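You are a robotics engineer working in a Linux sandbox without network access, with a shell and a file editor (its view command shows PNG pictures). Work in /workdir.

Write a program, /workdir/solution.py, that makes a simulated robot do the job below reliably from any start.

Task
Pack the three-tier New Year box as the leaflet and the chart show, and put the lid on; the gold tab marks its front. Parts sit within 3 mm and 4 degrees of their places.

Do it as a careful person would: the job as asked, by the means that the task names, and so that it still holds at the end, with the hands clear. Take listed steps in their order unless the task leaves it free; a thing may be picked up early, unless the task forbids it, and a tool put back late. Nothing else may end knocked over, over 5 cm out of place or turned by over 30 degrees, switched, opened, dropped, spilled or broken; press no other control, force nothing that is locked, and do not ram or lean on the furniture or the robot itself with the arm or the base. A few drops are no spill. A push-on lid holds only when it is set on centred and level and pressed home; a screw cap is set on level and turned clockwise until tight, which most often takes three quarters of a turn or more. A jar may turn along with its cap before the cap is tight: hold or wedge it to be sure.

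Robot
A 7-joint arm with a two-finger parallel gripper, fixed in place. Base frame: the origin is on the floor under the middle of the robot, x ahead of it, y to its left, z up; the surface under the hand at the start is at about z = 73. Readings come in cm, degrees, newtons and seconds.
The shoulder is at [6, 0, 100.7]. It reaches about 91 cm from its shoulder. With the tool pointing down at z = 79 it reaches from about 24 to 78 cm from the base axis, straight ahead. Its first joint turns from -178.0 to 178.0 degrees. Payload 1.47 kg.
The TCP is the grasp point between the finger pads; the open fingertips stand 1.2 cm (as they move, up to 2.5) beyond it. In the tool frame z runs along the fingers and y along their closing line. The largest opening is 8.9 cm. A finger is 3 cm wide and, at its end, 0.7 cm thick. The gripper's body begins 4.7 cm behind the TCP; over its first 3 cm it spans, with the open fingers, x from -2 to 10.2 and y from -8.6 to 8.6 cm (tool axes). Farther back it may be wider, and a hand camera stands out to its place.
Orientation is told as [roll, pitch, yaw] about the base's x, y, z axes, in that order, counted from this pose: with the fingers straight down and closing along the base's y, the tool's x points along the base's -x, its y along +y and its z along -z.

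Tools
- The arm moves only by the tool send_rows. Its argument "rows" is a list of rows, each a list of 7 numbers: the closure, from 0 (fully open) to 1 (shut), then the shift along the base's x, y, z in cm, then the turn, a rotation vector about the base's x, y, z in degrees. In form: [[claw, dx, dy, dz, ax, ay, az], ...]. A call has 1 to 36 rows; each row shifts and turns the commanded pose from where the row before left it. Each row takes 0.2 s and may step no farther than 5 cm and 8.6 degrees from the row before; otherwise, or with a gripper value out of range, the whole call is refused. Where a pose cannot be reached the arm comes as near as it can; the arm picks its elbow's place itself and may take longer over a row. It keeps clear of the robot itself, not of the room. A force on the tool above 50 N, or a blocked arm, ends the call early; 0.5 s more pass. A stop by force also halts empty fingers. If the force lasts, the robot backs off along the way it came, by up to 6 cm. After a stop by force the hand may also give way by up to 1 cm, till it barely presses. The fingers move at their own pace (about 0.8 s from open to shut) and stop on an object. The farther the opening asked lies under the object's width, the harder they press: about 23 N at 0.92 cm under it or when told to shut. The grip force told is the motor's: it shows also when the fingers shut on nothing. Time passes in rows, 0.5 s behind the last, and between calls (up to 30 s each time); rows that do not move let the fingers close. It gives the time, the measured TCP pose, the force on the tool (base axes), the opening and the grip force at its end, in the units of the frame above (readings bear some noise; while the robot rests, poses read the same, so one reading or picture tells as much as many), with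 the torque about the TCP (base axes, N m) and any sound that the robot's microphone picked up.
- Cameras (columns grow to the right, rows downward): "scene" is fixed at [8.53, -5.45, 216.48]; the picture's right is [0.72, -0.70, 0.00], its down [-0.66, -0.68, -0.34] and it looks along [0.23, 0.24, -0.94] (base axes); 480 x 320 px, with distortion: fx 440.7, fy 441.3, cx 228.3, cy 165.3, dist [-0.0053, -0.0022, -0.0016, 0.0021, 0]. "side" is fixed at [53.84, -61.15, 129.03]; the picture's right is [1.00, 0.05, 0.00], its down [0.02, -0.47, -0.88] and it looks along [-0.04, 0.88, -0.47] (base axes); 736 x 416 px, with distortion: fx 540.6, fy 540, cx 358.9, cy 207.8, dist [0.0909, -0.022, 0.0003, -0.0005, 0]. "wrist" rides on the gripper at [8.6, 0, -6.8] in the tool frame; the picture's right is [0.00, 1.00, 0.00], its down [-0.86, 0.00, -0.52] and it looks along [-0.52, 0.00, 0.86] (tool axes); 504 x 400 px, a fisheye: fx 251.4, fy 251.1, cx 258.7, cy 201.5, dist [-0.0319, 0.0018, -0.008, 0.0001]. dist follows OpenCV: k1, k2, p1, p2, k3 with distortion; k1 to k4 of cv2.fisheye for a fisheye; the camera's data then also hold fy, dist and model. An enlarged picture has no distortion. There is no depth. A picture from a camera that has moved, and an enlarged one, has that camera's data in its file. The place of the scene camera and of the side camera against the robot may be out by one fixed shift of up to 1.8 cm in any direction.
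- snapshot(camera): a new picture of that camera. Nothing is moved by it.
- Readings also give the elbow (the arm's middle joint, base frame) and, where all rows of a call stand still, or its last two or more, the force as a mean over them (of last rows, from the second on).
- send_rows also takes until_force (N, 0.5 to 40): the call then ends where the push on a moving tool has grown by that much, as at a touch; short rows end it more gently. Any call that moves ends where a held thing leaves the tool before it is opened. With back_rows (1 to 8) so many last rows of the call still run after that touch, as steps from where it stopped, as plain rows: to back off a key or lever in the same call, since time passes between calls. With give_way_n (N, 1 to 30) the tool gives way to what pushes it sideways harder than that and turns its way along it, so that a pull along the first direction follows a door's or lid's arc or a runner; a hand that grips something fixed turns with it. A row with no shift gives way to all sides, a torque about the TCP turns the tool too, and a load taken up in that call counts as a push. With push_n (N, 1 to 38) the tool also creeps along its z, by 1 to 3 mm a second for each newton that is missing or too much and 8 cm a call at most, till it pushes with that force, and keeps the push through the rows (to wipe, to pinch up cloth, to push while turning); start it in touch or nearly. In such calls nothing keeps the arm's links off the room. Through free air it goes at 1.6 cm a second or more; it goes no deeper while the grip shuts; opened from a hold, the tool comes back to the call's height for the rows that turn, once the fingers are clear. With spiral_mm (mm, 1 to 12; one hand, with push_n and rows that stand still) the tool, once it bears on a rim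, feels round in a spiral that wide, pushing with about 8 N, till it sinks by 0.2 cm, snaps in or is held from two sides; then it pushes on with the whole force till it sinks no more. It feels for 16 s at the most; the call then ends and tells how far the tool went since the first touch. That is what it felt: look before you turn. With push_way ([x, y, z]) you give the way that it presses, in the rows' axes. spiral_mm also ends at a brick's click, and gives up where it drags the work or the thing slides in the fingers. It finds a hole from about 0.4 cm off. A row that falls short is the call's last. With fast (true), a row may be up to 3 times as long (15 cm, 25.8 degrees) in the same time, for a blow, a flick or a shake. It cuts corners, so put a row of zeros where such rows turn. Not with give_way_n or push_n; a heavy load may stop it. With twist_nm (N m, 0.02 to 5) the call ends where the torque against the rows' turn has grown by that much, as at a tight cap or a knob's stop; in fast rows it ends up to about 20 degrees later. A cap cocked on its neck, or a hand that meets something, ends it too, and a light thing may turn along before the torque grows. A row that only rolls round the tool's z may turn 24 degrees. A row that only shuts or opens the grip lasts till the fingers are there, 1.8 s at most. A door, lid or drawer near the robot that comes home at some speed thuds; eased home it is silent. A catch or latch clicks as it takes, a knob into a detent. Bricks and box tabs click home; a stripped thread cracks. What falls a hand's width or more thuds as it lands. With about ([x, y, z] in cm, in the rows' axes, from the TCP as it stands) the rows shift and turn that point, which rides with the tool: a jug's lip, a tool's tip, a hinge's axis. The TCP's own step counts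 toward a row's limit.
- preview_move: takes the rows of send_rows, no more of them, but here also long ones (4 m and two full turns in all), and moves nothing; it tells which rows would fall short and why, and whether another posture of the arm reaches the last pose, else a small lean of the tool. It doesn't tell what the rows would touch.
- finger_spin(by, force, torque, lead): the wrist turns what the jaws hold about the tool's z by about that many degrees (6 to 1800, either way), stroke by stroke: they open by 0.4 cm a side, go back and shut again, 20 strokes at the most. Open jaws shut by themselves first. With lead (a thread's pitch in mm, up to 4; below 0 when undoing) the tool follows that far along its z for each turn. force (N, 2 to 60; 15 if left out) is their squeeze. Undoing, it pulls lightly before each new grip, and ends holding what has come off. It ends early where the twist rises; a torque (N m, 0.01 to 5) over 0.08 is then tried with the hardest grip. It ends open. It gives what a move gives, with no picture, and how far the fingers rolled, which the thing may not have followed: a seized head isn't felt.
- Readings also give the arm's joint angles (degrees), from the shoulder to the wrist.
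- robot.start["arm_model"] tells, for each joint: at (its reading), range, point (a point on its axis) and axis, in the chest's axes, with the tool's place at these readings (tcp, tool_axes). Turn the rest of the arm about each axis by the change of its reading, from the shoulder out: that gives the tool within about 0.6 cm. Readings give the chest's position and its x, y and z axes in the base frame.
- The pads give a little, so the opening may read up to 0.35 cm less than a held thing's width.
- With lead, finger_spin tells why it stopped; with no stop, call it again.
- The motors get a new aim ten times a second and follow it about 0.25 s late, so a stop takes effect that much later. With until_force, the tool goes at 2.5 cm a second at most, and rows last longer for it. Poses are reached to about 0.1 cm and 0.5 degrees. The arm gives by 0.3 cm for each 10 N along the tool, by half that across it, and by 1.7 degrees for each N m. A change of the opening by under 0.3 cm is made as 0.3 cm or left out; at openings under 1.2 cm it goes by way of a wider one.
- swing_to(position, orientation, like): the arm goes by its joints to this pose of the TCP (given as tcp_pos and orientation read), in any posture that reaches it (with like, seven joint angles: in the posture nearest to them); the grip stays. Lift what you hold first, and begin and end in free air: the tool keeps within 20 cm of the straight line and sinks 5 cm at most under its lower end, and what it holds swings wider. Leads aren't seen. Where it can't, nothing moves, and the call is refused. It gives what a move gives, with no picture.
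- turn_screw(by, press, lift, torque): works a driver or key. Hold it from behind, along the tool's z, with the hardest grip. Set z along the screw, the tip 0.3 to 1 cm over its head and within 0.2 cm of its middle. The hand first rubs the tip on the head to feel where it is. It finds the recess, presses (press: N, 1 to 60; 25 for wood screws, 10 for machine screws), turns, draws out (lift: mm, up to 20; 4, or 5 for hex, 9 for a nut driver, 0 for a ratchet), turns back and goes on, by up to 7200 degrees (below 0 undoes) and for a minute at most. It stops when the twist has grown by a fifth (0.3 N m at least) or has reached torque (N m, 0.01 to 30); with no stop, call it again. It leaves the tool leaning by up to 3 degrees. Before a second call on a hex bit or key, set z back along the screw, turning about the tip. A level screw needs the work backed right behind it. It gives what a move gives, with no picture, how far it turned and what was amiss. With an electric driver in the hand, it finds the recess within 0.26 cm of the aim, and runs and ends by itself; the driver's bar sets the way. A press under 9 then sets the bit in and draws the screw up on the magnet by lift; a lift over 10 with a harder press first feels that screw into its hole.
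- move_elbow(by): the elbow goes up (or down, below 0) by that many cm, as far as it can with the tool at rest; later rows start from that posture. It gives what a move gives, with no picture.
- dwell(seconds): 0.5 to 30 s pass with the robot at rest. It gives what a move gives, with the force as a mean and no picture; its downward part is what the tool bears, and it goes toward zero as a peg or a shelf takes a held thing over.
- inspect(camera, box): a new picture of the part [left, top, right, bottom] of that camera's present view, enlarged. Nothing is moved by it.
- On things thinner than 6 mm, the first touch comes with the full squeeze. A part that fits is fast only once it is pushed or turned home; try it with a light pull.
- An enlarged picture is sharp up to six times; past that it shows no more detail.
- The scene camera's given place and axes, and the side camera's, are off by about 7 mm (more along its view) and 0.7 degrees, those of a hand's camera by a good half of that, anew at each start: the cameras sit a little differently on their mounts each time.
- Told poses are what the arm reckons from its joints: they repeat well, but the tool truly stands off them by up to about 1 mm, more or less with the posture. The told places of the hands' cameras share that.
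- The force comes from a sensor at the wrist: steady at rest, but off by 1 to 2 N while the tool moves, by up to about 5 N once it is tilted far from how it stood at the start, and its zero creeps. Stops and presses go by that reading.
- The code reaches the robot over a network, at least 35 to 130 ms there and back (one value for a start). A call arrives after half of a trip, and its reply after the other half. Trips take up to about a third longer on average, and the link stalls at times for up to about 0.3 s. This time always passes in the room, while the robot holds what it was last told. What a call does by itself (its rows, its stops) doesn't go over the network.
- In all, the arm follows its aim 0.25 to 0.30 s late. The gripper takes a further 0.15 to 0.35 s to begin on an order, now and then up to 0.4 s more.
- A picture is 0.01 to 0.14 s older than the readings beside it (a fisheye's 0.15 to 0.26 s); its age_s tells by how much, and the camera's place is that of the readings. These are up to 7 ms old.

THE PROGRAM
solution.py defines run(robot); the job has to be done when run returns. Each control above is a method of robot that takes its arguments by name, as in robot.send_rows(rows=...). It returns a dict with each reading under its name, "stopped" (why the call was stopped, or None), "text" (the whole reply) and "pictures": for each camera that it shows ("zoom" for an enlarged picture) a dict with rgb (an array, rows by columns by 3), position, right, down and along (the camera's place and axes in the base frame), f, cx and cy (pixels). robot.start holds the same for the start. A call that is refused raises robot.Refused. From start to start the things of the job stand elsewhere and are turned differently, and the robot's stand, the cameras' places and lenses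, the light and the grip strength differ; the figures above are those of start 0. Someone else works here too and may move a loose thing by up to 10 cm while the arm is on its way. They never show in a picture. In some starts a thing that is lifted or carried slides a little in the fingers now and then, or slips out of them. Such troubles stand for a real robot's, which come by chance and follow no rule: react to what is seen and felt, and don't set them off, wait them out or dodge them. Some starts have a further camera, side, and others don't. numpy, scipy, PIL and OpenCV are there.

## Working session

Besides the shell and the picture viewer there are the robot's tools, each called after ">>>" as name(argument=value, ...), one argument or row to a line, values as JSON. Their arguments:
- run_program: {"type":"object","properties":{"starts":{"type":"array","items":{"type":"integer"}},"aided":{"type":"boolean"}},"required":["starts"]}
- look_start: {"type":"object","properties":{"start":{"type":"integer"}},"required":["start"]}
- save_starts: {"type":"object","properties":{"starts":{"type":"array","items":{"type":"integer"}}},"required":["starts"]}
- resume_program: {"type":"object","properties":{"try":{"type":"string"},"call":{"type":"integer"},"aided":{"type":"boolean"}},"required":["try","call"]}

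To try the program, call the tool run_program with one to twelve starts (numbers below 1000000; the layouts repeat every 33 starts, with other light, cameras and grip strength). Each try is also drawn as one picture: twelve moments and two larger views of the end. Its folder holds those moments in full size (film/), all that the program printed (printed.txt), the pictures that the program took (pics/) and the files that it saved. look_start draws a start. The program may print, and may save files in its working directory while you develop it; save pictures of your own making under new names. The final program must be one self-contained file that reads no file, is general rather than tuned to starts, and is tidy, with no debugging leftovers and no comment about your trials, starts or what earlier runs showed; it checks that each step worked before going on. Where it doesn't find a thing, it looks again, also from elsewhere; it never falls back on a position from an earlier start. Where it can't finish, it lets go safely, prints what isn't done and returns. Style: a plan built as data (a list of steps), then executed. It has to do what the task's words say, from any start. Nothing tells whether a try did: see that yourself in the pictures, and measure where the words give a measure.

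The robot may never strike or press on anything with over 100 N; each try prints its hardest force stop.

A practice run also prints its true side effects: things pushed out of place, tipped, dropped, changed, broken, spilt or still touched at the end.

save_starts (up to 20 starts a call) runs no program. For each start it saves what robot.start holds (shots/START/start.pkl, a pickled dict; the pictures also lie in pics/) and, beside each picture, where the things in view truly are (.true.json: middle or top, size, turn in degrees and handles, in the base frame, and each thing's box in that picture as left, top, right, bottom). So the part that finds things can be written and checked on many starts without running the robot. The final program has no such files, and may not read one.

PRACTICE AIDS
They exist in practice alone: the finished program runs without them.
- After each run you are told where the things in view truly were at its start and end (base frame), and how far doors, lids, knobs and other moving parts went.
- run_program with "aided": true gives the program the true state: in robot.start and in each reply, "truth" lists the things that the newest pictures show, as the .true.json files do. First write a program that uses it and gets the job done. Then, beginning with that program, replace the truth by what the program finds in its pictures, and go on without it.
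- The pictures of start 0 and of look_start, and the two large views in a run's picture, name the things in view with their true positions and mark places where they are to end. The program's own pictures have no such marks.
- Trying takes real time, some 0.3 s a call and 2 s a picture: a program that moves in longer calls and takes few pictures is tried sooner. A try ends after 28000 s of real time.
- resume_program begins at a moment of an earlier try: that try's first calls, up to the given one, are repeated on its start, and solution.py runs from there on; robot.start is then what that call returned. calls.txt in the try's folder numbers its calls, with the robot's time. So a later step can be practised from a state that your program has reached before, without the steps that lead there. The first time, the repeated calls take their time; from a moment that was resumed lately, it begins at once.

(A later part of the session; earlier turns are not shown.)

>>> run_program(
  starts=[0,4,5,7,34,36,39,42,44,45,48,49],
  aided=true,
)

```text
start 0: the program ran to its end; ended at 1141 s after 541 calls; force stops 0; side effects: none; picture: runs/017_start0/film.png
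truly, at the start (base frame, cm): footed bottom tier middle [45.3, 32.3, 76.5], turned 129.0 degrees; lacquer tier middle [24.7, 42.2, 75.9], turned -49.0 degrees; lacquer tier middle [41.5, 57.5, 75.9], turned -44.0 degrees; lacquer lid middle [28.1, 74.2, 74.6], turned -29.0 degrees; long divider middle [17.4, 59.7, 75.6], turned -49.0 degrees; long divider middle [15.2, 57.7, 75.6], turned -49.0 degrees; long divider middle [12.9, 55.7, 75.6], turned -49.0 degrees; long divider middle [10.7, 53.7, 75.6], turned -49.0 degrees; long divider middle [8.4, 51.7, 75.6], turned -49.0 degrees; short divider middle [6.0, 49.9, 75.6], turned -49.0 degrees; taro cup middle [82.1, 7.2, 75.8], turned -40.0 degrees; carrot cup middle [74.9, 15.1, 75.8], turned -50.0 degrees; lotus root cup middle [40.8, 11.1, 74.8], turned 72.0 degrees; kelp roll cup middle [79.7, 0.5, 75.4], turned 147.0 degrees; black bean cup middle [33.3, 22.6, 74.8], turned -164.0 degrees; chestnut cup middle [71.0, 33.3, 74.8], turned 170.0 degrees
truly, at the end (base frame, cm): footed bottom tier middle [44.9, 32.7, 76.5], turned 128.0 degrees; lacquer tier middle [44.7, 32.5, 82.3], turned -52.0 degrees; lacquer tier middle [44.7, 32.5, 87.5], turned -52.0 degrees; lacquer lid middle [44.8, 32.5, 91.4], turned -52.0 degrees; long divider middle [44.6, 32.5, 76.9], turned -52.0 degrees; long divider middle [44.7, 32.5, 82.1], turned -52.0 degrees; long divider middle [44.7, 32.5, 87.3], turned -52.0 degrees; long divider middle [44.6, 32.5, 76.9], turned -142.0 degrees; long divider middle [44.7, 32.5, 82.1], turned -142.0 degrees; short divider middle [47.3, 34.6, 87.3], turned -142.0 degrees; taro cup middle [44.1, 27.1, 76.9], turned -78.0 degrees; carrot cup middle [39.4, 33.3, 76.9], turned 19.0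 degrees; lotus root cup middle [50.0, 31.9, 76.9], turned 50.0 degrees; kelp roll cup middle [45.1, 37.9, 76.9], turned -130.0 degrees; black bean cup middle [44.2, 27.2, 82.1], turned 9.0 degrees; chestnut cup middle [39.4, 33.1, 82.1], turned -137.0 degrees

start 4: the program crashed; ended at 384 s after 197 calls; force stops 0; side effects: none; picture: runs/017_start4/film.png
truly, at the start (base frame, cm): footed bottom tier middle [55.0, 5.7, 76.5], turned -88.0 degrees; lacquer tier middle [40.9, 25.7, 75.9], turned -5.0 degrees; lacquer tier middle [62.7, 25.5, 75.9], turned -11.0 degrees; lacquer lid middle [62.9, 48.9, 74.6], turned -84.0 degrees; long divider middle [49.9, 43.4, 75.6], turned -88.0 degrees; long divider middle [46.9, 43.3, 75.6], turned -88.0 degrees; long divider middle [43.9, 43.2, 75.6], turned -88.0 degrees; long divider middle [40.9, 43.1, 75.6], turned -88.0 degrees; long divider middle [37.9, 43.0, 75.6], turned -88.0 degrees; short divider middle [34.9, 43.1, 75.6], turned -88.0 degrees; taro cup middle [63.1, -33.9, 75.8], turned -42.0 degrees; carrot cup middle [38.9, 0.0, 74.8], turned -22.0 degrees; lotus root cup middle [51.2, -16.0, 75.8], turned 82.0 degrees; kelp roll cup middle [35.3, -34.4, 74.8], turned -100.0 degrees; black bean cup middle [51.1, -7.7, 75.8], turned -6.0 degrees; chestnut cup middle [69.7, 4.6, 74.8], turned 109.0 degrees
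truly, at the end (base frame, cm): footed bottom tier middle [55.0, 5.7, 76.5], turned -88.0 degrees; lacquer tier middle [40.9, 25.7, 75.9], turned -5.0 degrees; lacquer tier middle [62.7, 25.5, 75.9], turned -11.0 degrees; lacquer lid middle [62.9, 48.9, 74.6], turned -84.0 degrees; long divider middle [55.4, 5.6, 76.9], turned -88.0 degrees; long divider middle [47.0, 43.3, 75.6], turned -88.0 degrees; long divider middle [44.0, 43.2, 75.6], turned -88.0 degrees; long divider middle [55.4, 5.6, 76.9], turned -178.0 degrees; long divider middle [38.0, 43.0, 75.6], turned -88.0 degrees; short divider middle [35.0, 43.1, 75.6], turned -88.0 degrees; taro cup middle [59.0, 9.6, 76.9], turned 35.0 degrees; carrot cup middle [59.2, 2.1, 76.9], turned 25.0 degrees; lotus root cup middle [51.6, 9.3, 76.9], turned 145.0 degrees; kelp roll cup middle [41.4, -26.7, 75.8], turned -76.0 degrees; black bean cup middle [51.1, -7.7, 75.8], turned -6.0 degrees; chestnut cup middle [69.7, 4.6, 74.8], turned 109.0 degrees
























































































































































































































































































































































































































































































































































































































































































































































































































































































































































































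Traceback (most recent call last):
  File "solution.py", line 1579, in run
    try: _run(rec)
         ~~~~^^^^^
  File "solution.py", line 1473, in run
    action(packer, *details)
    ~~~~~~^^^^^^^^^^^^^^^^^^
  File "solution.py", line 1547, in _clear
    try: _clear0(self)
         ~~~~~~~^^^^^^
  File "solution.py", line 1260, in clear_round_box
    self.keep_trying(part, self.make_handy)
    ~~~~~~~~~~~~~~~~^^^^^^^^^^^^^^^^^^^^^^^
  File "solution.py", line 1271, in keep_trying
    return action(part, *details)
  File "solution.py", line 1338, in make_handy
    options = [(30 * busy + cost, pose) for busy, place in self.finder.spare_places(part) if self.handy(part, place)
                                                           ~~~~~~~~~~~~~~~~~~~~~~~~^^^^^^
  File "solution.py", line 1215, in spare_places
    spread = np.concatenate([other.hull() for other in self.scene.parts.values()] + self.scene.spread)
                             ~~~~~~~~~~^^
  File "solution.py", line 586, in hull
    return carry(self.pose if pose is None else pose, corners(points.min(0) - margin, points.max(0) + margin))
  File "solution.py", line 63, in carry
    return np.asarray(points, float) @ pose[:3, :3].T + pose[:3, 3]
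                                       ~~~~^^^^^^^^
TypeError: 'NoneType' object is not subscriptable

start 5: the program ran to its end; ended at 1292 s after 608 calls; force stops 0; side effects: none; picture: runs/017_start5/film.png
truly, at the start (base frame, cm): footed bottom tier middle [50.9, 1.8, 76.5], turned -84.0 degrees; lacquer tier middle [42.3, 21.0, 75.9], turned -90.0 degrees; lacquer tier middle [60.7, 21.1, 75.9], turned -88.0 degrees; lacquer lid middle [60.4, 39.4, 74.6], turned -90.0 degrees; long divider middle [49.0, 39.6, 75.6], turned -84.0 degrees; long divider middle [46.0, 39.3, 75.6], turned -84.0 degrees; long divider middle [43.0, 39.0, 75.6], turned -84.0 degrees; long divider middle [40.1, 38.6, 75.6], turned -84.0 degrees; long divider middle [37.1, 38.3, 75.6], turned -84.0 degrees; short divider middle [34.1, 38.2, 75.6], turned -84.0 degrees; taro cup middle [57.9, -39.8, 75.8], turned -110.0 degrees; carrot cup middle [64.3, -15.3, 75.8], turned 78.0 degrees; lotus root cup middle [38.3, -43.6, 75.4], turned -41.0 degrees; kelp roll cup middle [70.4, -22.3, 74.8], turned 177.0 degrees; black bean cup middle [56.0, -18.3, 75.8], turned -149.0 degrees; chestnut cup middle [70.3, -1.8, 74.8], turned -176.0 degrees
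truly, at the end (base frame, cm): footed bottom tier middle [51.3, 1.3, 76.5], turned -85.0 degrees; lacquer tier middle [51.8, 1.2, 82.3], turned -85.0 degrees; lacquer tier middle [51.9, 1.2, 87.5], turned -85.0 degrees; lacquer lid middle [51.8, 1.2, 91.4], turned -85.0 degrees; long divider middle [51.6, 1.3, 76.9], turned 95.0 degrees; long divider middle [51.8, 1.2, 82.1], turned 95.0 degrees; long divider middle [51.9, 1.2, 87.3], turned 95.0 degrees; long divider middle [51.6, 1.3, 76.9], turned -175.0 degrees; long divider middle [51.8, 1.3, 82.1], turned -175.0 degrees; short divider middle [48.7, 0.9, 87.3], turned 6.0 degrees; taro cup middle [55.2, 5.4, 76.9], turned -15.0 degrees; carrot cup middle [55.8, -2.3, 76.9], turned 53.0 degrees; lotus root cup middle [47.6, 4.7, 76.9], turned 71.0 degrees; kelp roll cup middle [48.4, -2.8, 76.9], turned -163.0 degrees; black bean cup middle [55.3, 5.3, 82.1], turned -84.0 degrees; chestnut cup middle [55.9, -2.2, 82.1], turned 144.0 degrees

start 7: the program crashed; ended at 717 s after 410 calls; force stops 0; side effects: none; picture: runs/017_start7/film.png
truly, at the start (base frame, cm): footed bottom tier middle [37.7, 15.5, 76.5], turned 105.0 degrees; lacquer tier middle [36.2, 37.8, 75.9], turned -91.0 degrees; lacquer tier middle [55.8, 36.0, 75.9], turned -90.0 degrees; lacquer lid middle [58.1, 54.8, 74.6], turned 91.0 degrees; long divider middle [45.8, 55.1, 75.6], turned -91.0 degrees; long divider middle [42.8, 55.2, 75.6], turned -91.0 degrees; long divider middle [39.8, 55.2, 75.6], turned -91.0 degrees; long divider middle [36.8, 55.3, 75.6], turned -91.0 degrees; long divider middle [33.8, 55.4, 75.6], turned -91.0 degrees; short divider middle [30.8, 55.6, 75.6], turned -91.0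 degrees; taro cup middle [47.9, -39.5, 74.8], turned 83.0 degrees; carrot cup middle [61.6, -12.5, 75.4], turned -67.0 degrees; lotus root cup middle [46.1, -26.5, 75.8], turned 8.0 degrees; kelp roll cup middle [62.7, 0.9, 74.8], turned 178.0 degrees; black bean cup middle [35.7, -8.0, 75.8], turned -38.0 degrees; chestnut cup middle [57.9, 12.5, 74.8], turned 165.0 degrees
truly, at the end (base frame, cm): footed bottom tier middle [38.3, 16.1, 76.5], turned 105.0 degrees; lacquer tier middle [39.0, 38.9, 75.9], turned -91.0 degrees; lacquer tier middle [55.8, 36.0, 75.9], turned -90.0 degrees; lacquer lid middle [58.1, 54.8, 74.6], turned 91.0 degrees; long divider middle [48.8, 54.8, 73.2], turned -92.0 degrees; long divider middle [42.8, 55.2, 75.6], turned -91.0 degrees; long divider middle [40.0, 55.2, 75.6], turned -91.0 degrees; long divider middle [38.2, 55.4, 75.5], turned -91.0 degrees; long divider middle [33.8, 55.4, 75.6], turned -91.0 degrees; short divider middle [30.8, 55.7, 75.6], turned -91.0 degrees; taro cup middle [35.4, 11.4, 76.9], turned -173.0 degrees; carrot cup middle [61.6, -12.5, 75.4], turned -67.0 degrees; lotus root cup middle [46.1, -26.5, 75.8], turned 8.0 degrees; kelp roll cup middle [62.7, 0.9, 74.8], turned 178.0 degrees; black bean cup middle [35.7, -8.0, 75.8], turned -38.0 degrees; chestnut cup middle [57.9, 12.5, 74.8], turned 165.0 degrees











































































































































































































































































































































































































































































































































































































































































































































































































































































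Traceback (most recent call last):
  File "solution.py", line 1579, in run
    try: _run(rec)
         ~~~~^^^^^
  File "solution.py", line 1473, in run
    action(packer, *details)
    ~~~~~~^^^^^^^^^^^^^^^^^^
  File "solution.py", line 1540, in _pack
    try: _pack0(self, name, *a)
         ~~~~~~^^^^^^^^^^^^^^^^
  File "solution.py", line 1265, in pack
    self.keep_trying(part, self.put_in, places)
    ~~~~~~~~~~~~~~~~^^^^^^^^^^^^^^^^^^^^^^^^^^^
  File "solution.py", line 1271, in keep_trying
    return action(part, *details)
  File "solution.py", line 1351, in put_in
    self.make_handy(part)
    ~~~~~~~~~~~~~~~^^^^^^
  File "solution.py", line 1338, in make_handy
    options = [(30 * busy + cost, pose) for busy, place in self.finder.spare_places(part) if self.handy(part, place)
                                                           ~~~~~~~~~~~~~~~~~~~~~~~~^^^^^^
  File "solution.py", line 1215, in spare_places
    spread = np.concatenate([other.hull() for other in self.scene.parts.values()] + self.scene.spread)
                             ~~~~~~~~~~^^
  File "solution.py", line 586, in hull
    return carry(self.pose if pose is None else pose, corners(points.min(0) - margin, points.max(0) + margin))
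  File "solution.py", line 63, in carry
    return np.asarray(points, float) @ pose[:3, :3].T + pose[:3, 3]
                                       ~~~~^^^^^^^^
TypeError: 'NoneType' object is not subscriptable

start 34: the program ran to its end; ended at 1015 s after 479 calls; force stops 0; side effects: none; picture: runs/017_start34/film.png
truly, at the start (base frame, cm): footed bottom tier middle [51.4, 0.7, 76.5], turned -86.0 degrees; lacquer tier middle [41.7, 20.9, 75.9], turned -80.0 degrees; lacquer tier middle [63.7, 23.5, 75.9], turned 167.0 degrees; lacquer lid middle [62.1, 49.1, 74.6], turned 116.0 degrees; long divider middle [48.9, 41.6, 75.6], turned -90.0 degrees; long divider middle [45.9, 41.6, 75.6], turned -90.0 degrees; long divider middle [42.9, 41.6, 75.6], turned -90.0 degrees; long divider middle [39.9, 41.6, 75.6], turned -90.0 degrees; long divider middle [36.9, 41.5, 75.6], turned -90.0 degrees; short divider middle [33.9, 41.7, 75.6], turned -90.0 degrees; taro cup middle [36.4, -36.7, 74.8], turned 2.0 degrees; carrot cup middle [73.3, -23.3, 74.8], turned 3.0 degrees; lotus root cup middle [52.1, -15.6, 75.8], turned 16.0 degrees; kelp roll cup middle [60.4, -43.8, 75.8], turned 40.0 degrees; black bean cup middle [34.1, -17.4, 74.8], turned 35.0 degrees; chestnut cup middle [36.5, -1.6, 74.8], turned 79.0 degrees
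truly, at the end (base frame, cm): footed bottom tier middle [51.6, 0.8, 76.5], turned -86.0 degrees; lacquer tier middle [52.1, 0.8, 87.5], turned -86.0 degrees; lacquer tier middle [52.0, 0.8, 82.3], turned -176.0 degrees; lacquer lid middle [52.2, 0.8, 91.4], turned 94.0 degrees; long divider middle [52.0, 0.8, 76.9], turned 94.0 degrees; long divider middle [52.0, 0.9, 82.1], turned 94.0 degrees; long divider middle [52.1, 0.9, 87.3], turned 94.0 degrees; long divider middle [52.0, 0.9, 76.9], turned -176.0 degrees; long divider middle [52.0, 0.9, 82.1], turned -176.0 degrees; short divider middle [48.9, 0.6, 87.3], turned 4.0 degrees; taro cup middle [55.5, 4.9, 76.9], turned 96.0 degrees; carrot cup middle [56.1, -2.8, 76.9], turned 22.0 degrees; lotus root cup middle [48.1, 4.4, 76.9], turned 95.0 degrees; kelp roll cup middle [48.5, -3.3, 76.9], turned 44.0 degrees; black bean cup middle [55.5, 4.9, 82.1], turned 115.0 degrees; chestnut cup middle [56.1, -2.7, 82.1], turned 173.0 degrees

start 36: the program ran to its end; ended at 1182 s after 551 calls; force stops 0; side effects: none; picture: runs/017_start36/film.png
truly, at the start (base frame, cm): footed bottom tier middle [56.5, 2.2, 76.5], turned -94.0 degrees; lacquer tier middle [47.3, 21.0, 75.9], turned -90.0 degrees; lacquer tier middle [66.3, 22.1, 75.9], turned -88.0 degrees; lacquer lid middle [67.0, 41.8, 74.6], turned -97.0 degrees; long divider middle [54.4, 37.9, 75.6], turned -94.0 degrees; long divider middle [51.4, 38.1, 75.6], turned -94.0 degrees; long divider middle [48.4, 38.4, 75.6], turned -94.0 degrees; long divider middle [45.4, 38.6, 75.6], turned -94.0 degrees; long divider middle [42.4, 38.8, 75.6], turned -94.0 degrees; short divider middle [39.5, 39.2, 75.6], turned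 -94.0 degrees; taro cup middle [57.6, -53.8, 74.8], turned -161.0 degrees; carrot cup middle [40.2, -9.1, 74.8], turned 60.0 degrees; lotus root cup middle [53.9, -33.2, 75.8], turned 126.0 degrees; kelp roll cup middle [68.5, -23.6, 75.8], turned 64.0 degrees; black bean cup middle [57.4, -12.3, 75.8], turned -77.0 degrees; chestnut cup middle [74.3, 10.2, 74.8], turned 92.0 degrees
truly, at the end (base frame, cm): footed bottom tier middle [56.8, 2.2, 76.5], turned -94.0 degrees; lacquer tier middle [57.3, 2.2, 82.3], turned -94.0 degrees; lacquer tier middle [57.3, 2.2, 87.5], turned -94.0 degrees; lacquer lid middle [57.4, 2.2, 91.4], turned -94.0 degrees; long divider middle [57.2, 2.2, 76.9], turned -94.0 degrees; long divider middle [57.2, 2.2, 82.1], turned -94.0 degrees; long divider middle [57.3, 2.2, 87.3], turned -94.0 degrees; long divider middle [57.1, 2.1, 76.9], turned 176.0 degrees; long divider middle [57.3, 2.2, 82.1], turned 176.0 degrees; short divider middle [54.1, 2.4, 87.3], turned -4.0 degrees; taro cup middle [61.1, 5.7, 76.9], turned -75.0 degrees; carrot cup middle [60.7, -1.7, 76.9], turned 117.0 degrees; lotus root cup middle [53.8, 6.2, 76.9], turned -164.0 degrees; kelp roll cup middle [53.2, -1.3, 76.9], turned 120.0 degrees; black bean cup middle [61.3, 5.7, 82.1], turned -21.0 degrees; chestnut cup middle [60.8, -1.8, 82.1], turned 178.0 degrees

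start 39: the program ran to its end; ended at 1298 s after 647 calls; force stops 0; side effects: none; picture: runs/017_start39/film.png
truly, at the start (base frame, cm): footed bottom tier middle [41.1, 34.4, 76.5], turned -144.0 degrees; lacquer tier middle [16.7, 42.8, 75.9], turned -49.0 degrees; lacquer tier middle [31.8, 55.0, 75.9], turned -51.0 degrees; lacquer lid middle [17.6, 69.0, 74.6], turned -51.0 degrees; long divider middle [8.0, 61.5, 75.6], turned -50.0 degrees; long divider middle [5.7, 59.6, 75.6], turned -50.0 degrees; long divider middle [3.4, 57.7, 75.6], turned -50.0 degrees; long divider middle [1.2, 55.7, 75.6], turned -50.0 degrees; long divider middle [-1.1, 53.8, 75.6], turned -50.0 degrees; short divider middle [-3.5, 52.0, 75.6], turned -50.0 degrees; taro cup middle [63.5, 5.7, 75.8], turned 21.0 degrees; carrot cup middle [57.9, 40.1, 74.8], turned -177.0 degrees; lotus root cup middle [73.8, 13.2, 75.8], turned -41.0 degrees; kelp roll cup middle [84.1, 7.2, 74.8], turned -58.0 degrees; black bean cup middle [72.2, 31.1, 74.8], turned -142.0 degrees; chestnut cup middle [50.4, 46.3, 74.8], turned -27.0 degrees
truly, at the end (base frame, cm): footed bottom tier middle [41.1, 34.4, 76.5], turned -144.0 degrees; lacquer tier middle [41.5, 34.2, 87.5], turned -54.0 degrees; lacquer tier middle [41.5, 34.1, 82.3], turned -54.0 degrees; lacquer lid middle [41.6, 34.1, 91.4], turned -54.0 degrees; long divider middle [41.4, 34.1, 76.9], turned -144.0 degrees; long divider middle [41.5, 34.1, 82.1], turned -144.0 degrees; long divider middle [4.9, 58.7, 75.0], turned -50.0 degrees; long divider middle [41.4, 34.1, 76.9], turned -54.0 degrees; long divider middle [41.5, 34.1, 82.1], turned -54.0 degrees; short divider middle [39.6, 36.7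, 87.3], turned -54.0 degrees; taro cup middle [46.6, 33.3, 76.9], turned 102.0 degrees; carrot cup middle [40.6, 28.9, 76.9], turned -126.0 degrees; lotus root cup middle [42.2, 39.4, 76.9], turned 25.0 degrees; kelp roll cup middle [36.2, 35.0, 76.9], turned 25.0 degrees; black bean cup middle [46.7, 33.4, 82.1], turned -88.0 degrees; chestnut cup middle [40.7, 28.9, 82.1], turned 25.0 degrees

start 42: the program ran to its end; ended at 1319 s after 616 calls; force stops 0; side effects: none; picture: runs/017_start42/film.png
truly, at the start (base frame, cm): footed bottom tier middle [49.7, 0.8, 76.5], turned -175.0 degrees; lacquer tier middle [35.9, 22.6, 75.9], turned -92.0 degrees; lacquer tier middle [55.0, 21.2, 75.9], turned -88.0 degrees; lacquer lid middle [57.3, 39.2, 74.6], turned -86.0 degrees; long divider middle [43.8, 41.2, 75.6], turned -86.0 degrees; long divider middle [40.8, 41.0, 75.6], turned -86.0 degrees; long divider middle [37.8, 40.8, 75.6], turned -86.0 degrees; long divider middle [34.8, 40.6, 75.6], turned -86.0 degrees; long divider middle [31.8, 40.3, 75.6], turned -86.0 degrees; short divider middle [28.8, 40.3, 75.6], turned -86.0 degrees; taro cup middle [29.7, -28.8, 74.8], turned -135.0 degrees; carrot cup middle [64.6, -7.6, 74.8], turned -92.0 degrees; lotus root cup middle [33.8, -2.9, 74.8], turned 34.0 degrees; kelp roll cup middle [58.6, -22.0, 75.8], turned 70.0 degrees; black bean cup middle [30.1, -12.6, 74.8], turned -8.0 degrees; chestnut cup middle [47.1, -32.8, 75.8], turned 33.0 degrees
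truly, at the end (base frame, cm): footed bottom tier middle [50.2, 0.8, 76.5], turned -175.0 degrees; lacquer tier middle [50.4, 0.3, 87.5], turned -85.0 degrees; lacquer tier middle [50.3, 0.3, 82.3], turned -85.0 degrees; lacquer lid middle [50.4, 0.3, 91.4], turned -85.0 degrees; long divider middle [50.3, 0.4, 76.9], turned -175.0 degrees; long divider middle [50.3, 0.3, 82.1], turned -175.0 degrees; long divider middle [50.4, 0.3, 87.3], turned -175.0 degrees; long divider middle [50.3, 0.4, 76.9], turned 95.0 degrees; long divider middle [50.3, 0.3, 82.1], turned 95.0 degrees; short divider middle [50.1, 3.5, 87.3], turned -85.0 degrees; taro cup middle [54.4, -3.0, 76.9], turned -130.0 degrees; carrot cup middle [47.0, -3.8, 76.9], turned -86.0 degrees; lotus root cup middle [53.7, 4.5, 76.9], turned 84.0 degrees; kelp roll cup middle [46.2, 3.8, 76.9], turned 153.0 degrees; black bean cup middle [54.4, -3.1, 82.1], turned -18.0 degrees; chestnut cup middle [47.0, -3.8, 82.1], turned 38.0 degrees

start 44: the program ran to its end; ended at 1294 s after 624 calls; force stops 0; side effects: none; picture: runs/017_start44/film.png
truly, at the start (base frame, cm): footed bottom tier middle [48.7, 38.0, 76.5], turned -133.0 degrees; lacquer tier middle [25.9, 32.5, 75.9], turned 132.0 degrees; lacquer tier middle [36.3, 56.0, 75.9], turned -37.0 degrees; lacquer lid middle [20.5, 74.6, 74.6], turned 134.0 degrees; long divider middle [11.5, 62.9, 75.6], turned -36.0 degrees; long divider middle [9.7, 60.4, 75.6], turned -36.0 degrees; long divider middle [8.0, 58.0, 75.6], turned -36.0 degrees; long divider middle [6.2, 55.6, 75.6], turned -36.0 degrees; long divider middle [4.4, 53.2, 75.6], turned -36.0 degrees; short divider middle [2.5, 50.9, 75.6],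 turned -36.0 degrees; taro cup middle [75.6, -9.7, 74.8], turned 41.0 degrees; carrot cup middle [48.6, 8.5, 75.8], turned 117.0 degrees; lotus root cup middle [73.1, 12.2, 75.8], turned -86.0 degrees; kelp roll cup middle [71.4, 3.5, 75.8], turned -133.0 degrees; black bean cup middle [43.2, 4.1, 74.8], turned 130.0 degrees; chestnut cup middle [38.6, 24.4, 74.8], turned 8.0 degrees
truly, at the end (base frame, cm): footed bottom tier middle [48.7, 38.0, 76.5], turned -133.0 degrees; lacquer tier middle [49.0, 37.8, 82.3], turned 137.0 degrees; lacquer tier middle [49.0, 37.9, 87.5], turned -43.0 degrees; lacquer lid middle [49.1, 38.0, 91.4], turned 137.0 degrees; long divider middle [49.0, 37.7, 76.9], turned -133.0 degrees; long divider middle [49.0, 37.9, 82.1], turned -133.0 degrees; long divider middle [49.0, 38.0, 87.3], turned -133.0 degrees; long divider middle [49.1, 37.7, 76.9], turned 137.0 degrees; long divider middle [49.0, 37.9, 82.1], turned 137.0 degrees; short divider middle [46.7, 40.1, 87.3], turned -43.0 degrees; taro cup middle [54.5, 37.9, 76.9], turned 58.0 degrees; carrot cup middle [49.3, 32.5, 76.9], turned 104.0 degrees; lotus root cup middle [49.0, 43.0, 76.9], turned -100.0 degrees; kelp roll cup middle [43.8, 37.6, 76.9], turned -131.0 degrees; black bean cup middle [54.4, 38.0, 82.1], turned 132.0 degrees; chestnut cup middle [49.3, 32.6, 82.1], turned -96.0 degrees

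start 45: the program ran to its end; ended at 1162 s after 538 calls; force stops 0; side effects: none; picture: runs/017_start45/film.png
truly, at the start (base frame, cm): footed bottom tier middle [41.1, 11.2, 76.5], turned -97.0 degrees; lacquer tier middle [42.3, 33.9, 75.9], turned 88.0 degrees; lacquer tier middle [60.9, 31.4, 75.9], turned 174.0 degrees; lacquer lid middle [62.2, 52.6, 74.6], turned -92.0 degrees; long divider middle [50.1, 54.1, 75.6], turned -89.0 degrees; long divider middle [47.1, 54.1, 75.6], turned -89.0 degrees; long divider middle [44.1, 54.0, 75.6], turned -89.0 degrees; long divider middle [41.1, 54.0, 75.6], turned -89.0 degrees; long divider middle [38.1, 54.0, 75.6], turned -89.0 degrees; short divider middle [35.1, 54.2, 75.6], turned -89.0 degrees; taro cup middle [69.0, -27.0, 74.8], turned -3.0 degrees; carrot cup middle [68.9, 2.5, 74.8], turned 93.0 degrees; lotus root cup middle [56.4, 12.4, 74.8], turned -89.0 degrees; kelp roll cup middle [34.3, -24.8, 74.8], turned 30.0 degrees; black bean cup middle [57.0, -21.7, 75.8], turned 58.0 degrees; chestnut cup middle [58.7, -7.4, 75.8], turned 65.0 degrees
truly, at the end (base frame, cm): footed bottom tier middle [41.5, 11.2, 76.5], turned -97.0 degrees; lacquer tier middle [41.9, 11.2, 82.3], turned 83.0 degrees; lacquer tier middle [41.9, 11.3, 87.5], turned 173.0 degrees; lacquer lid middle [41.9, 11.2, 91.4], turned 173.0 degrees; long divider middle [41.9, 11.2, 76.9], turned -97.0 degrees; long divider middle [41.9, 11.2, 82.1], turned -97.0 degrees; long divider middle [41.9, 11.3, 87.3], turned -97.0 degrees; long divider middle [41.9, 11.2, 76.9], turned 173.0 degrees; long divider middle [41.9, 11.3, 82.1], turned 173.0 degrees; short divider middle [35.1, 54.2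, 75.6], turned -90.0 degrees; taro cup middle [46.1, 14.5, 76.9], turned 94.0 degrees; carrot cup middle [45.2, 7.0, 76.9], turned 131.0 degrees; lotus root cup middle [38.8, 15.4, 76.9], turned -67.0 degrees; kelp roll cup middle [37.8, 7.9, 76.9], turned 113.0 degrees; black bean cup middle [46.1, 14.5, 82.1], turned 121.0 degrees; chestnut cup middle [45.2, 7.1, 82.1], turned 117.0 degrees

start 48: the program ran to its end; ended at 541 s after 311 calls; force stops 0; side effects: none; picture: runs/017_start48/film.png
truly, at the start (base frame, cm): footed bottom tier middle [54.6, 10.8, 76.5], turned -93.0 degrees; lacquer tier middle [42.3, 30.1, 75.9], turned -89.0 degrees; lacquer tier middle [62.5, 31.9, 75.9], turned -78.0 degrees; lacquer lid middle [63.7, 53.4, 74.6], turned -2.0 degrees; long divider middle [51.2, 55.1, 75.6], turned -79.0 degrees; long divider middle [48.2, 54.6, 75.6], turned -79.0 degrees; long divider middle [45.3, 54.0, 75.6], turned -79.0 degrees; long divider middle [42.3, 53.5, 75.6], turned -79.0 degrees; long divider middle [39.4, 52.9, 75.6], turned -79.0 degrees; short divider middle [36.4, 52.6, 75.6], turned -79.0 degrees; taro cup middle [46.5, -8.2, 75.8], turned 78.0 degrees; carrot cup middle [56.2, -10.3, 75.8], turned 142.0 degrees; lotus root cup middle [35.0, 13.6, 74.8], turned 96.0 degrees; kelp roll cup middle [36.9, -17.9, 74.8], turned 61.0 degrees; black bean cup middle [69.4, 5.1, 74.8], turned -112.0 degrees; chestnut cup middle [31.2, -5.8, 74.8], turned -138.0 degrees
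truly, at the end (base frame, cm): footed bottom tier middle [54.6, 10.8, 76.5], turned -93.0 degrees; lacquer tier middle [40.2, 23.1, 79.2], turned -84.0 degrees; lacquer tier middle [62.5, 31.9, 75.9], turned -78.0 degrees; lacquer lid middle [63.7, 53.4, 74.6], turned -2.0 degrees; long divider middle [55.0, 10.8, 76.9], turned -93.0 degrees; long divider middle [48.2, 54.6, 75.6], turned -80.0 degrees; long divider middle [45.3, 54.0, 75.6], turned -80.0 degrees; long divider middle [55.0, 10.8, 76.9], turned 177.0 degrees; long divider middle [39.4, 52.9, 75.6], turned -80.0 degrees; short divider middle [36.4, 52.6, 75.6], turned -80.0 degrees; taro cup middle [59.0, 14.4, 76.9], turned 135.0 degrees; carrot cup middle [58.5, 6.9, 76.9], turned -162.0 degrees; lotus root cup middle [51.6, 14.9, 76.9], turned 78.0 degrees; kelp roll cup middle [51.1, 7.3, 76.9], turned 132.0 degrees; black bean cup middle [69.4, 5.1, 74.8], turned -112.0 degrees; chestnut cup middle [31.2, -5.8, 74.8], turned -138.0 degrees

start 49: the program crashed; ended at 370 s after 189 calls; force stops 0; side effects: none; picture: runs/017_start49/film.png
truly, at the start (base frame, cm): footed bottom tier middle [47.6, 41.0, 76.5], turned 44.0 degrees; lacquer tier middle [22.4, 44.5, 75.9], turned -47.0 degrees; lacquer tier middle [35.5, 57.4, 75.9], turned -52.0 degrees; lacquer lid middle [18.3, 75.7, 74.6], turned 44.0 degrees; long divider middle [12.3, 66.6, 75.6], turned -44.0 degrees; long divider middle [10.2, 64.5, 75.6], turned -44.0 degrees; long divider middle [8.1, 62.3, 75.6], turned -44.0 degrees; long divider middle [6.0, 60.1, 75.6], turned -44.0 degrees; long divider middle [4.0, 58.0, 75.6], turned -44.0 degrees; short divider middle [1.7, 55.9, 75.6], turned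 -44.0 degrees; taro cup middle [51.4, 2.9, 74.8], turned 133.0 degrees; carrot cup middle [40.5, 26.6, 74.8], turned 51.0 degrees; lotus root cup middle [31.5, 29.5, 74.8], turned 129.0 degrees; kelp roll cup middle [56.4, 14.3, 75.8], turned 11.0 degrees; black bean cup middle [63.6, 27.7, 75.8], turned 170.0 degrees; chestnut cup middle [58.6, -2.4, 74.8], turned -73.0 degrees
truly, at the end (base frame, cm): footed bottom tier middle [47.6, 41.0, 76.5], turned 44.0 degrees; lacquer tier middle [22.4, 44.5, 75.9], turned -47.0 degrees; lacquer tier middle [35.5, 57.4, 75.9], turned -52.0 degrees; lacquer lid middle [18.3, 75.7, 74.6], turned 44.0 degrees; long divider middle [47.3, 41.3, 76.9], turned -137.0 degrees; long divider middle [10.2, 64.4, 75.6], turned -44.0 degrees; long divider middle [8.1, 62.3, 75.6], turned -44.0 degrees; long divider middle [47.4, 41.3, 76.9], turned -47.0 degrees; long divider middle [3.9, 57.9, 75.6], turned -44.0 degrees; short divider middle [1.7, 55.9, 75.6], turned -44.0 degrees; taro cup middle [51.3, 2.9, 74.8], turned 132.0 degrees; carrot cup middle [47.4, 46.7, 76.9], turned 98.0 degrees; lotus root cup middle [47.3, 36.0, 76.9], turned 82.0 degrees; kelp roll cup middle [52.7, 41.2, 76.9], turned 9.0 degrees; black bean cup middle [63.6, 27.7, 75.8], turned 170.0 degrees; chestnut cup middle [58.6, -2.4, 74.8], turned -73.0 degrees
























































































































































































































































































































































































































































































































































































































































































































































































































































































































































































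Traceback (most recent call last):
  File "solution.py", line 1579, in run
    try: _run(rec)
         ~~~~^^^^^
  File "solution.py", line 1473, in run
    action(packer, *details)
    ~~~~~~^^^^^^^^^^^^^^^^^^
  File "solution.py", line 1547, in _clear
    try: _clear0(self)
         ~~~~~~~^^^^^^
  File "solution.py", line 1260, in clear_round_box
    self.keep_trying(part, self.make_handy)
    ~~~~~~~~~~~~~~~~^^^^^^^^^^^^^^^^^^^^^^^
  File "solution.py", line 1271, in keep_trying
    return action(part, *details)
  File "solution.py", line 1338, in make_handy
    options = [(30 * busy + cost, pose) for busy, place in self.finder.spare_places(part) if self.handy(part, place)
                                                           ~~~~~~~~~~~~~~~~~~~~~~~~^^^^^^
  File "solution.py", line 1215, in spare_places
    spread = np.concatenate([other.hull() for other in self.scene.parts.values()] + self.scene.spread)
                             ~~~~~~~~~~^^
  File "solution.py", line 586, in hull
    return carry(self.pose if pose is None else pose, corners(points.min(0) - margin, points.max(0) + margin))
  File "solution.py", line 63, in carry
    return np.asarray(points, float) @ pose[:3, :3].T + pose[:3, 3]
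                                       ~~~~^^^^^^^^
TypeError: 'NoneType' object is not subscriptable
```

```bash
cd /workdir && for s in 0 4 5 7 34 36 39 42 44 45 48 49; do echo "== $s"; grep -v "^   \|^done\|: off \|^$\|^  File\|^    " runs/017_start$s/printed.txt | cut -c1-170; grep -h "DROP\|FLAW\|stopped:\|REFUSED" runs/017_start$s/printed.txt | cut -c1-260 | sed 's/the commanded pose is now the measured one//'; done
```

```text
== 0
first lower divider: the first lower divider does not go in
real time 1070 s, cpu 49 s, 542 calls
== 4
kelp roll: the kelp roll slipped out of the fingers
Traceback (most recent call last):
TypeError: 'NoneType' object is not subscriptable
real time 393 s, cpu 27 s, 198 calls
Traceback (most recent call last):
TypeError: 'NoneType' object is not subscriptable
   [185] send_rows stopped: stopped in row 8: the held thing left the tool;  at [44.2, -23.81, 85.85] F [0.6, 0.5, -0.7] M [-0.05, 0.07, 0.01]
   [193] DROP kelp roll hand at [ 44.16 -23.8   85.15] yaw -13 -> [([41.4, -26.7, 75.8], -76.0, 0)]
== 5
first lower divider: the first lower divider does not go in
first crossing divider: the first crossing divider does not go in
first crossing divider: the first crossing divider does not go in
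second crossing divider: the second crossing divider does not go in
third lower divider: the third lower divider does not go in
real time 1231 s, cpu 42 s, 609 calls
== 7
first lower divider: the first lower divider does not go in
first lower divider: the fingers did not get hold of the first lower divider
first lower divider: the fingers did not get hold of the first lower divider
first lower divider: the fingers did not get hold of the first lower divider
first lower divider: the fingers did not get hold of the first lower divider
first lower divider: the fingers did not get hold of the first lower divider
first lower divider: the fingers did not get hold of the first lower divider
first lower divider: the fingers did not get hold of the first lower divider
GAVE UP first lower divider too many goes at the first lower divider
first crossing divider: the first crossing divider does not go in
first crossing divider: the first crossing divider does not go in
first crossing divider: the first crossing divider does not go in
first crossing divider: the first crossing divider is not where it was
GAVE UP first crossing divider not found: first crossing divider
Traceback (most recent call last):
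TypeError: 'NoneType' object is not subscriptable
real time 713 s, cpu 27 s, 411 calls
Traceback (most recent call last):
TypeError: 'NoneType' object is not subscriptable
== 34
first crossing divider: the first crossing divider does not go in
salmon roe: the salmon roe slipped out of the fingers
real time 952 s, cpu 36 s, 480 calls
   [351] send_rows stopped: stopped in row 6: the held thing left the tool;  at [57.77, -22.2, 81.24] F [-0.4, 0.6, 0.1] M [-0.09, -0.08, 0.0]
   [359] DROP salmon roe hand at [ 57.79 -22.21  80.49] yaw -30 -> []
== 36
first crossing divider: the first crossing divider does not go in
real time 1081 s, cpu 49 s, 552 calls
== 39
black bean: the fingers did not get hold of the black bean
green bean: the green bean slipped out of the fingers
third lower divider: the third lower divider does not go in
third lower divider: the third lower divider is not where it was
GAVE UP third lower divider not found: third lower divider
real time 1170 s, cpu 49 s, 648 calls
   [372] send_rows stopped: stopped in row 5: the held thing left the tool;  at [63.42, 17.23, 80.67] F [-0.5, -0.6, -0.8] M [0.09, -0.06, -0.01]
   [380] DROP green bean hand at [63.43 17.23 79.96] yaw 15 -> []
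== 42
first lower divider: the first lower divider does not go in
kelp roll: the kelp roll is not where it was
second lower divider: the second lower divider does not go in
second lower divider: the second lower divider does not go in
second crossing divider: the second crossing divider does not go in
second crossing divider: the second crossing divider does not go in
real time 1258 s, cpu 40 s, 617 calls
== 44
second lower divider: the second lower divider does not go in
second lower divider: the second lower divider does not go in
second lower divider: the second lower divider does not go in
third lower divider: the third lower divider does not go in
real time 1288 s, cpu 44 s, 625 calls
== 45
first crossing divider: the first crossing divider does not go in
first crossing divider: the first crossing divider does not go in
short divider: there is no way to grip the short divider
short divider: there is no way to grip the short divider
short divider: there is no way to grip the short divider
short divider: there is no way to grip the short divider
short divider: there is no way to grip the short divider
short divider: there is no way to grip the short divider
short divider: there is no way to grip the short divider
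short divider: there is no way to grip the short divider
GAVE UP short divider too many goes at the short divider
prawn tray: the fingers did not get hold of the prawn tray
prawn tray: the prawn tray slipped out of the fingers
real time 1041 s, cpu 41 s, 539 calls
   [476] send_rows stopped: stopped in row 7: the held thing left the tool;  at [46.52, -11.82, 81.65] F [0.2, -0.5, 0.0] M [0.08, -0.03, -0.02]
   [484] DROP prawn tray hand at [ 50.85 -13.24  80.57] yaw -18 -> []
== 48
middle tier: the middle tier slipped out of the fingers
GAVE UP middle tier not found: middle tier
Stopped: not found: middle tier. Not done: middle tier on; middle tier: divider from left to right; middle tier: divider from front to back; middle tier: black beans; mid
real time 521 s, cpu 34 s, 312 calls
   [195] send_rows stopped: stopped in row 6: the held thing left the tool;  at [45.31, 17.09, 89.21] F [0.0, 0.4, -0.1] M [-0.07, 0.0, 0.0]
   [203] DROP middle tier hand at [45.3  24.63 88.35] yaw -0 -> [([40.2, 23.1, 79.2], -84.0, 32)]
== 49
taro: the taro slipped out of the fingers
Traceback (most recent call last):
TypeError: 'NoneType' object is not subscriptable
real time 389 s, cpu 25 s, 190 calls
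Traceback (most recent call last):
TypeError: 'NoneType' object is not subscriptable
   [118] send_rows stopped: stopped in row 5: the held thing left the tool;  at [51.24, 2.85, 79.69] F [-0.3, 0.9, -0.5] M [-0.12, -0.04, 0.0]
   [126] DROP taro hand at [51.27  2.85 79.  ] yaw -0 -> [([51.3, 2.9, 74.8], 132.0, 0)]
```

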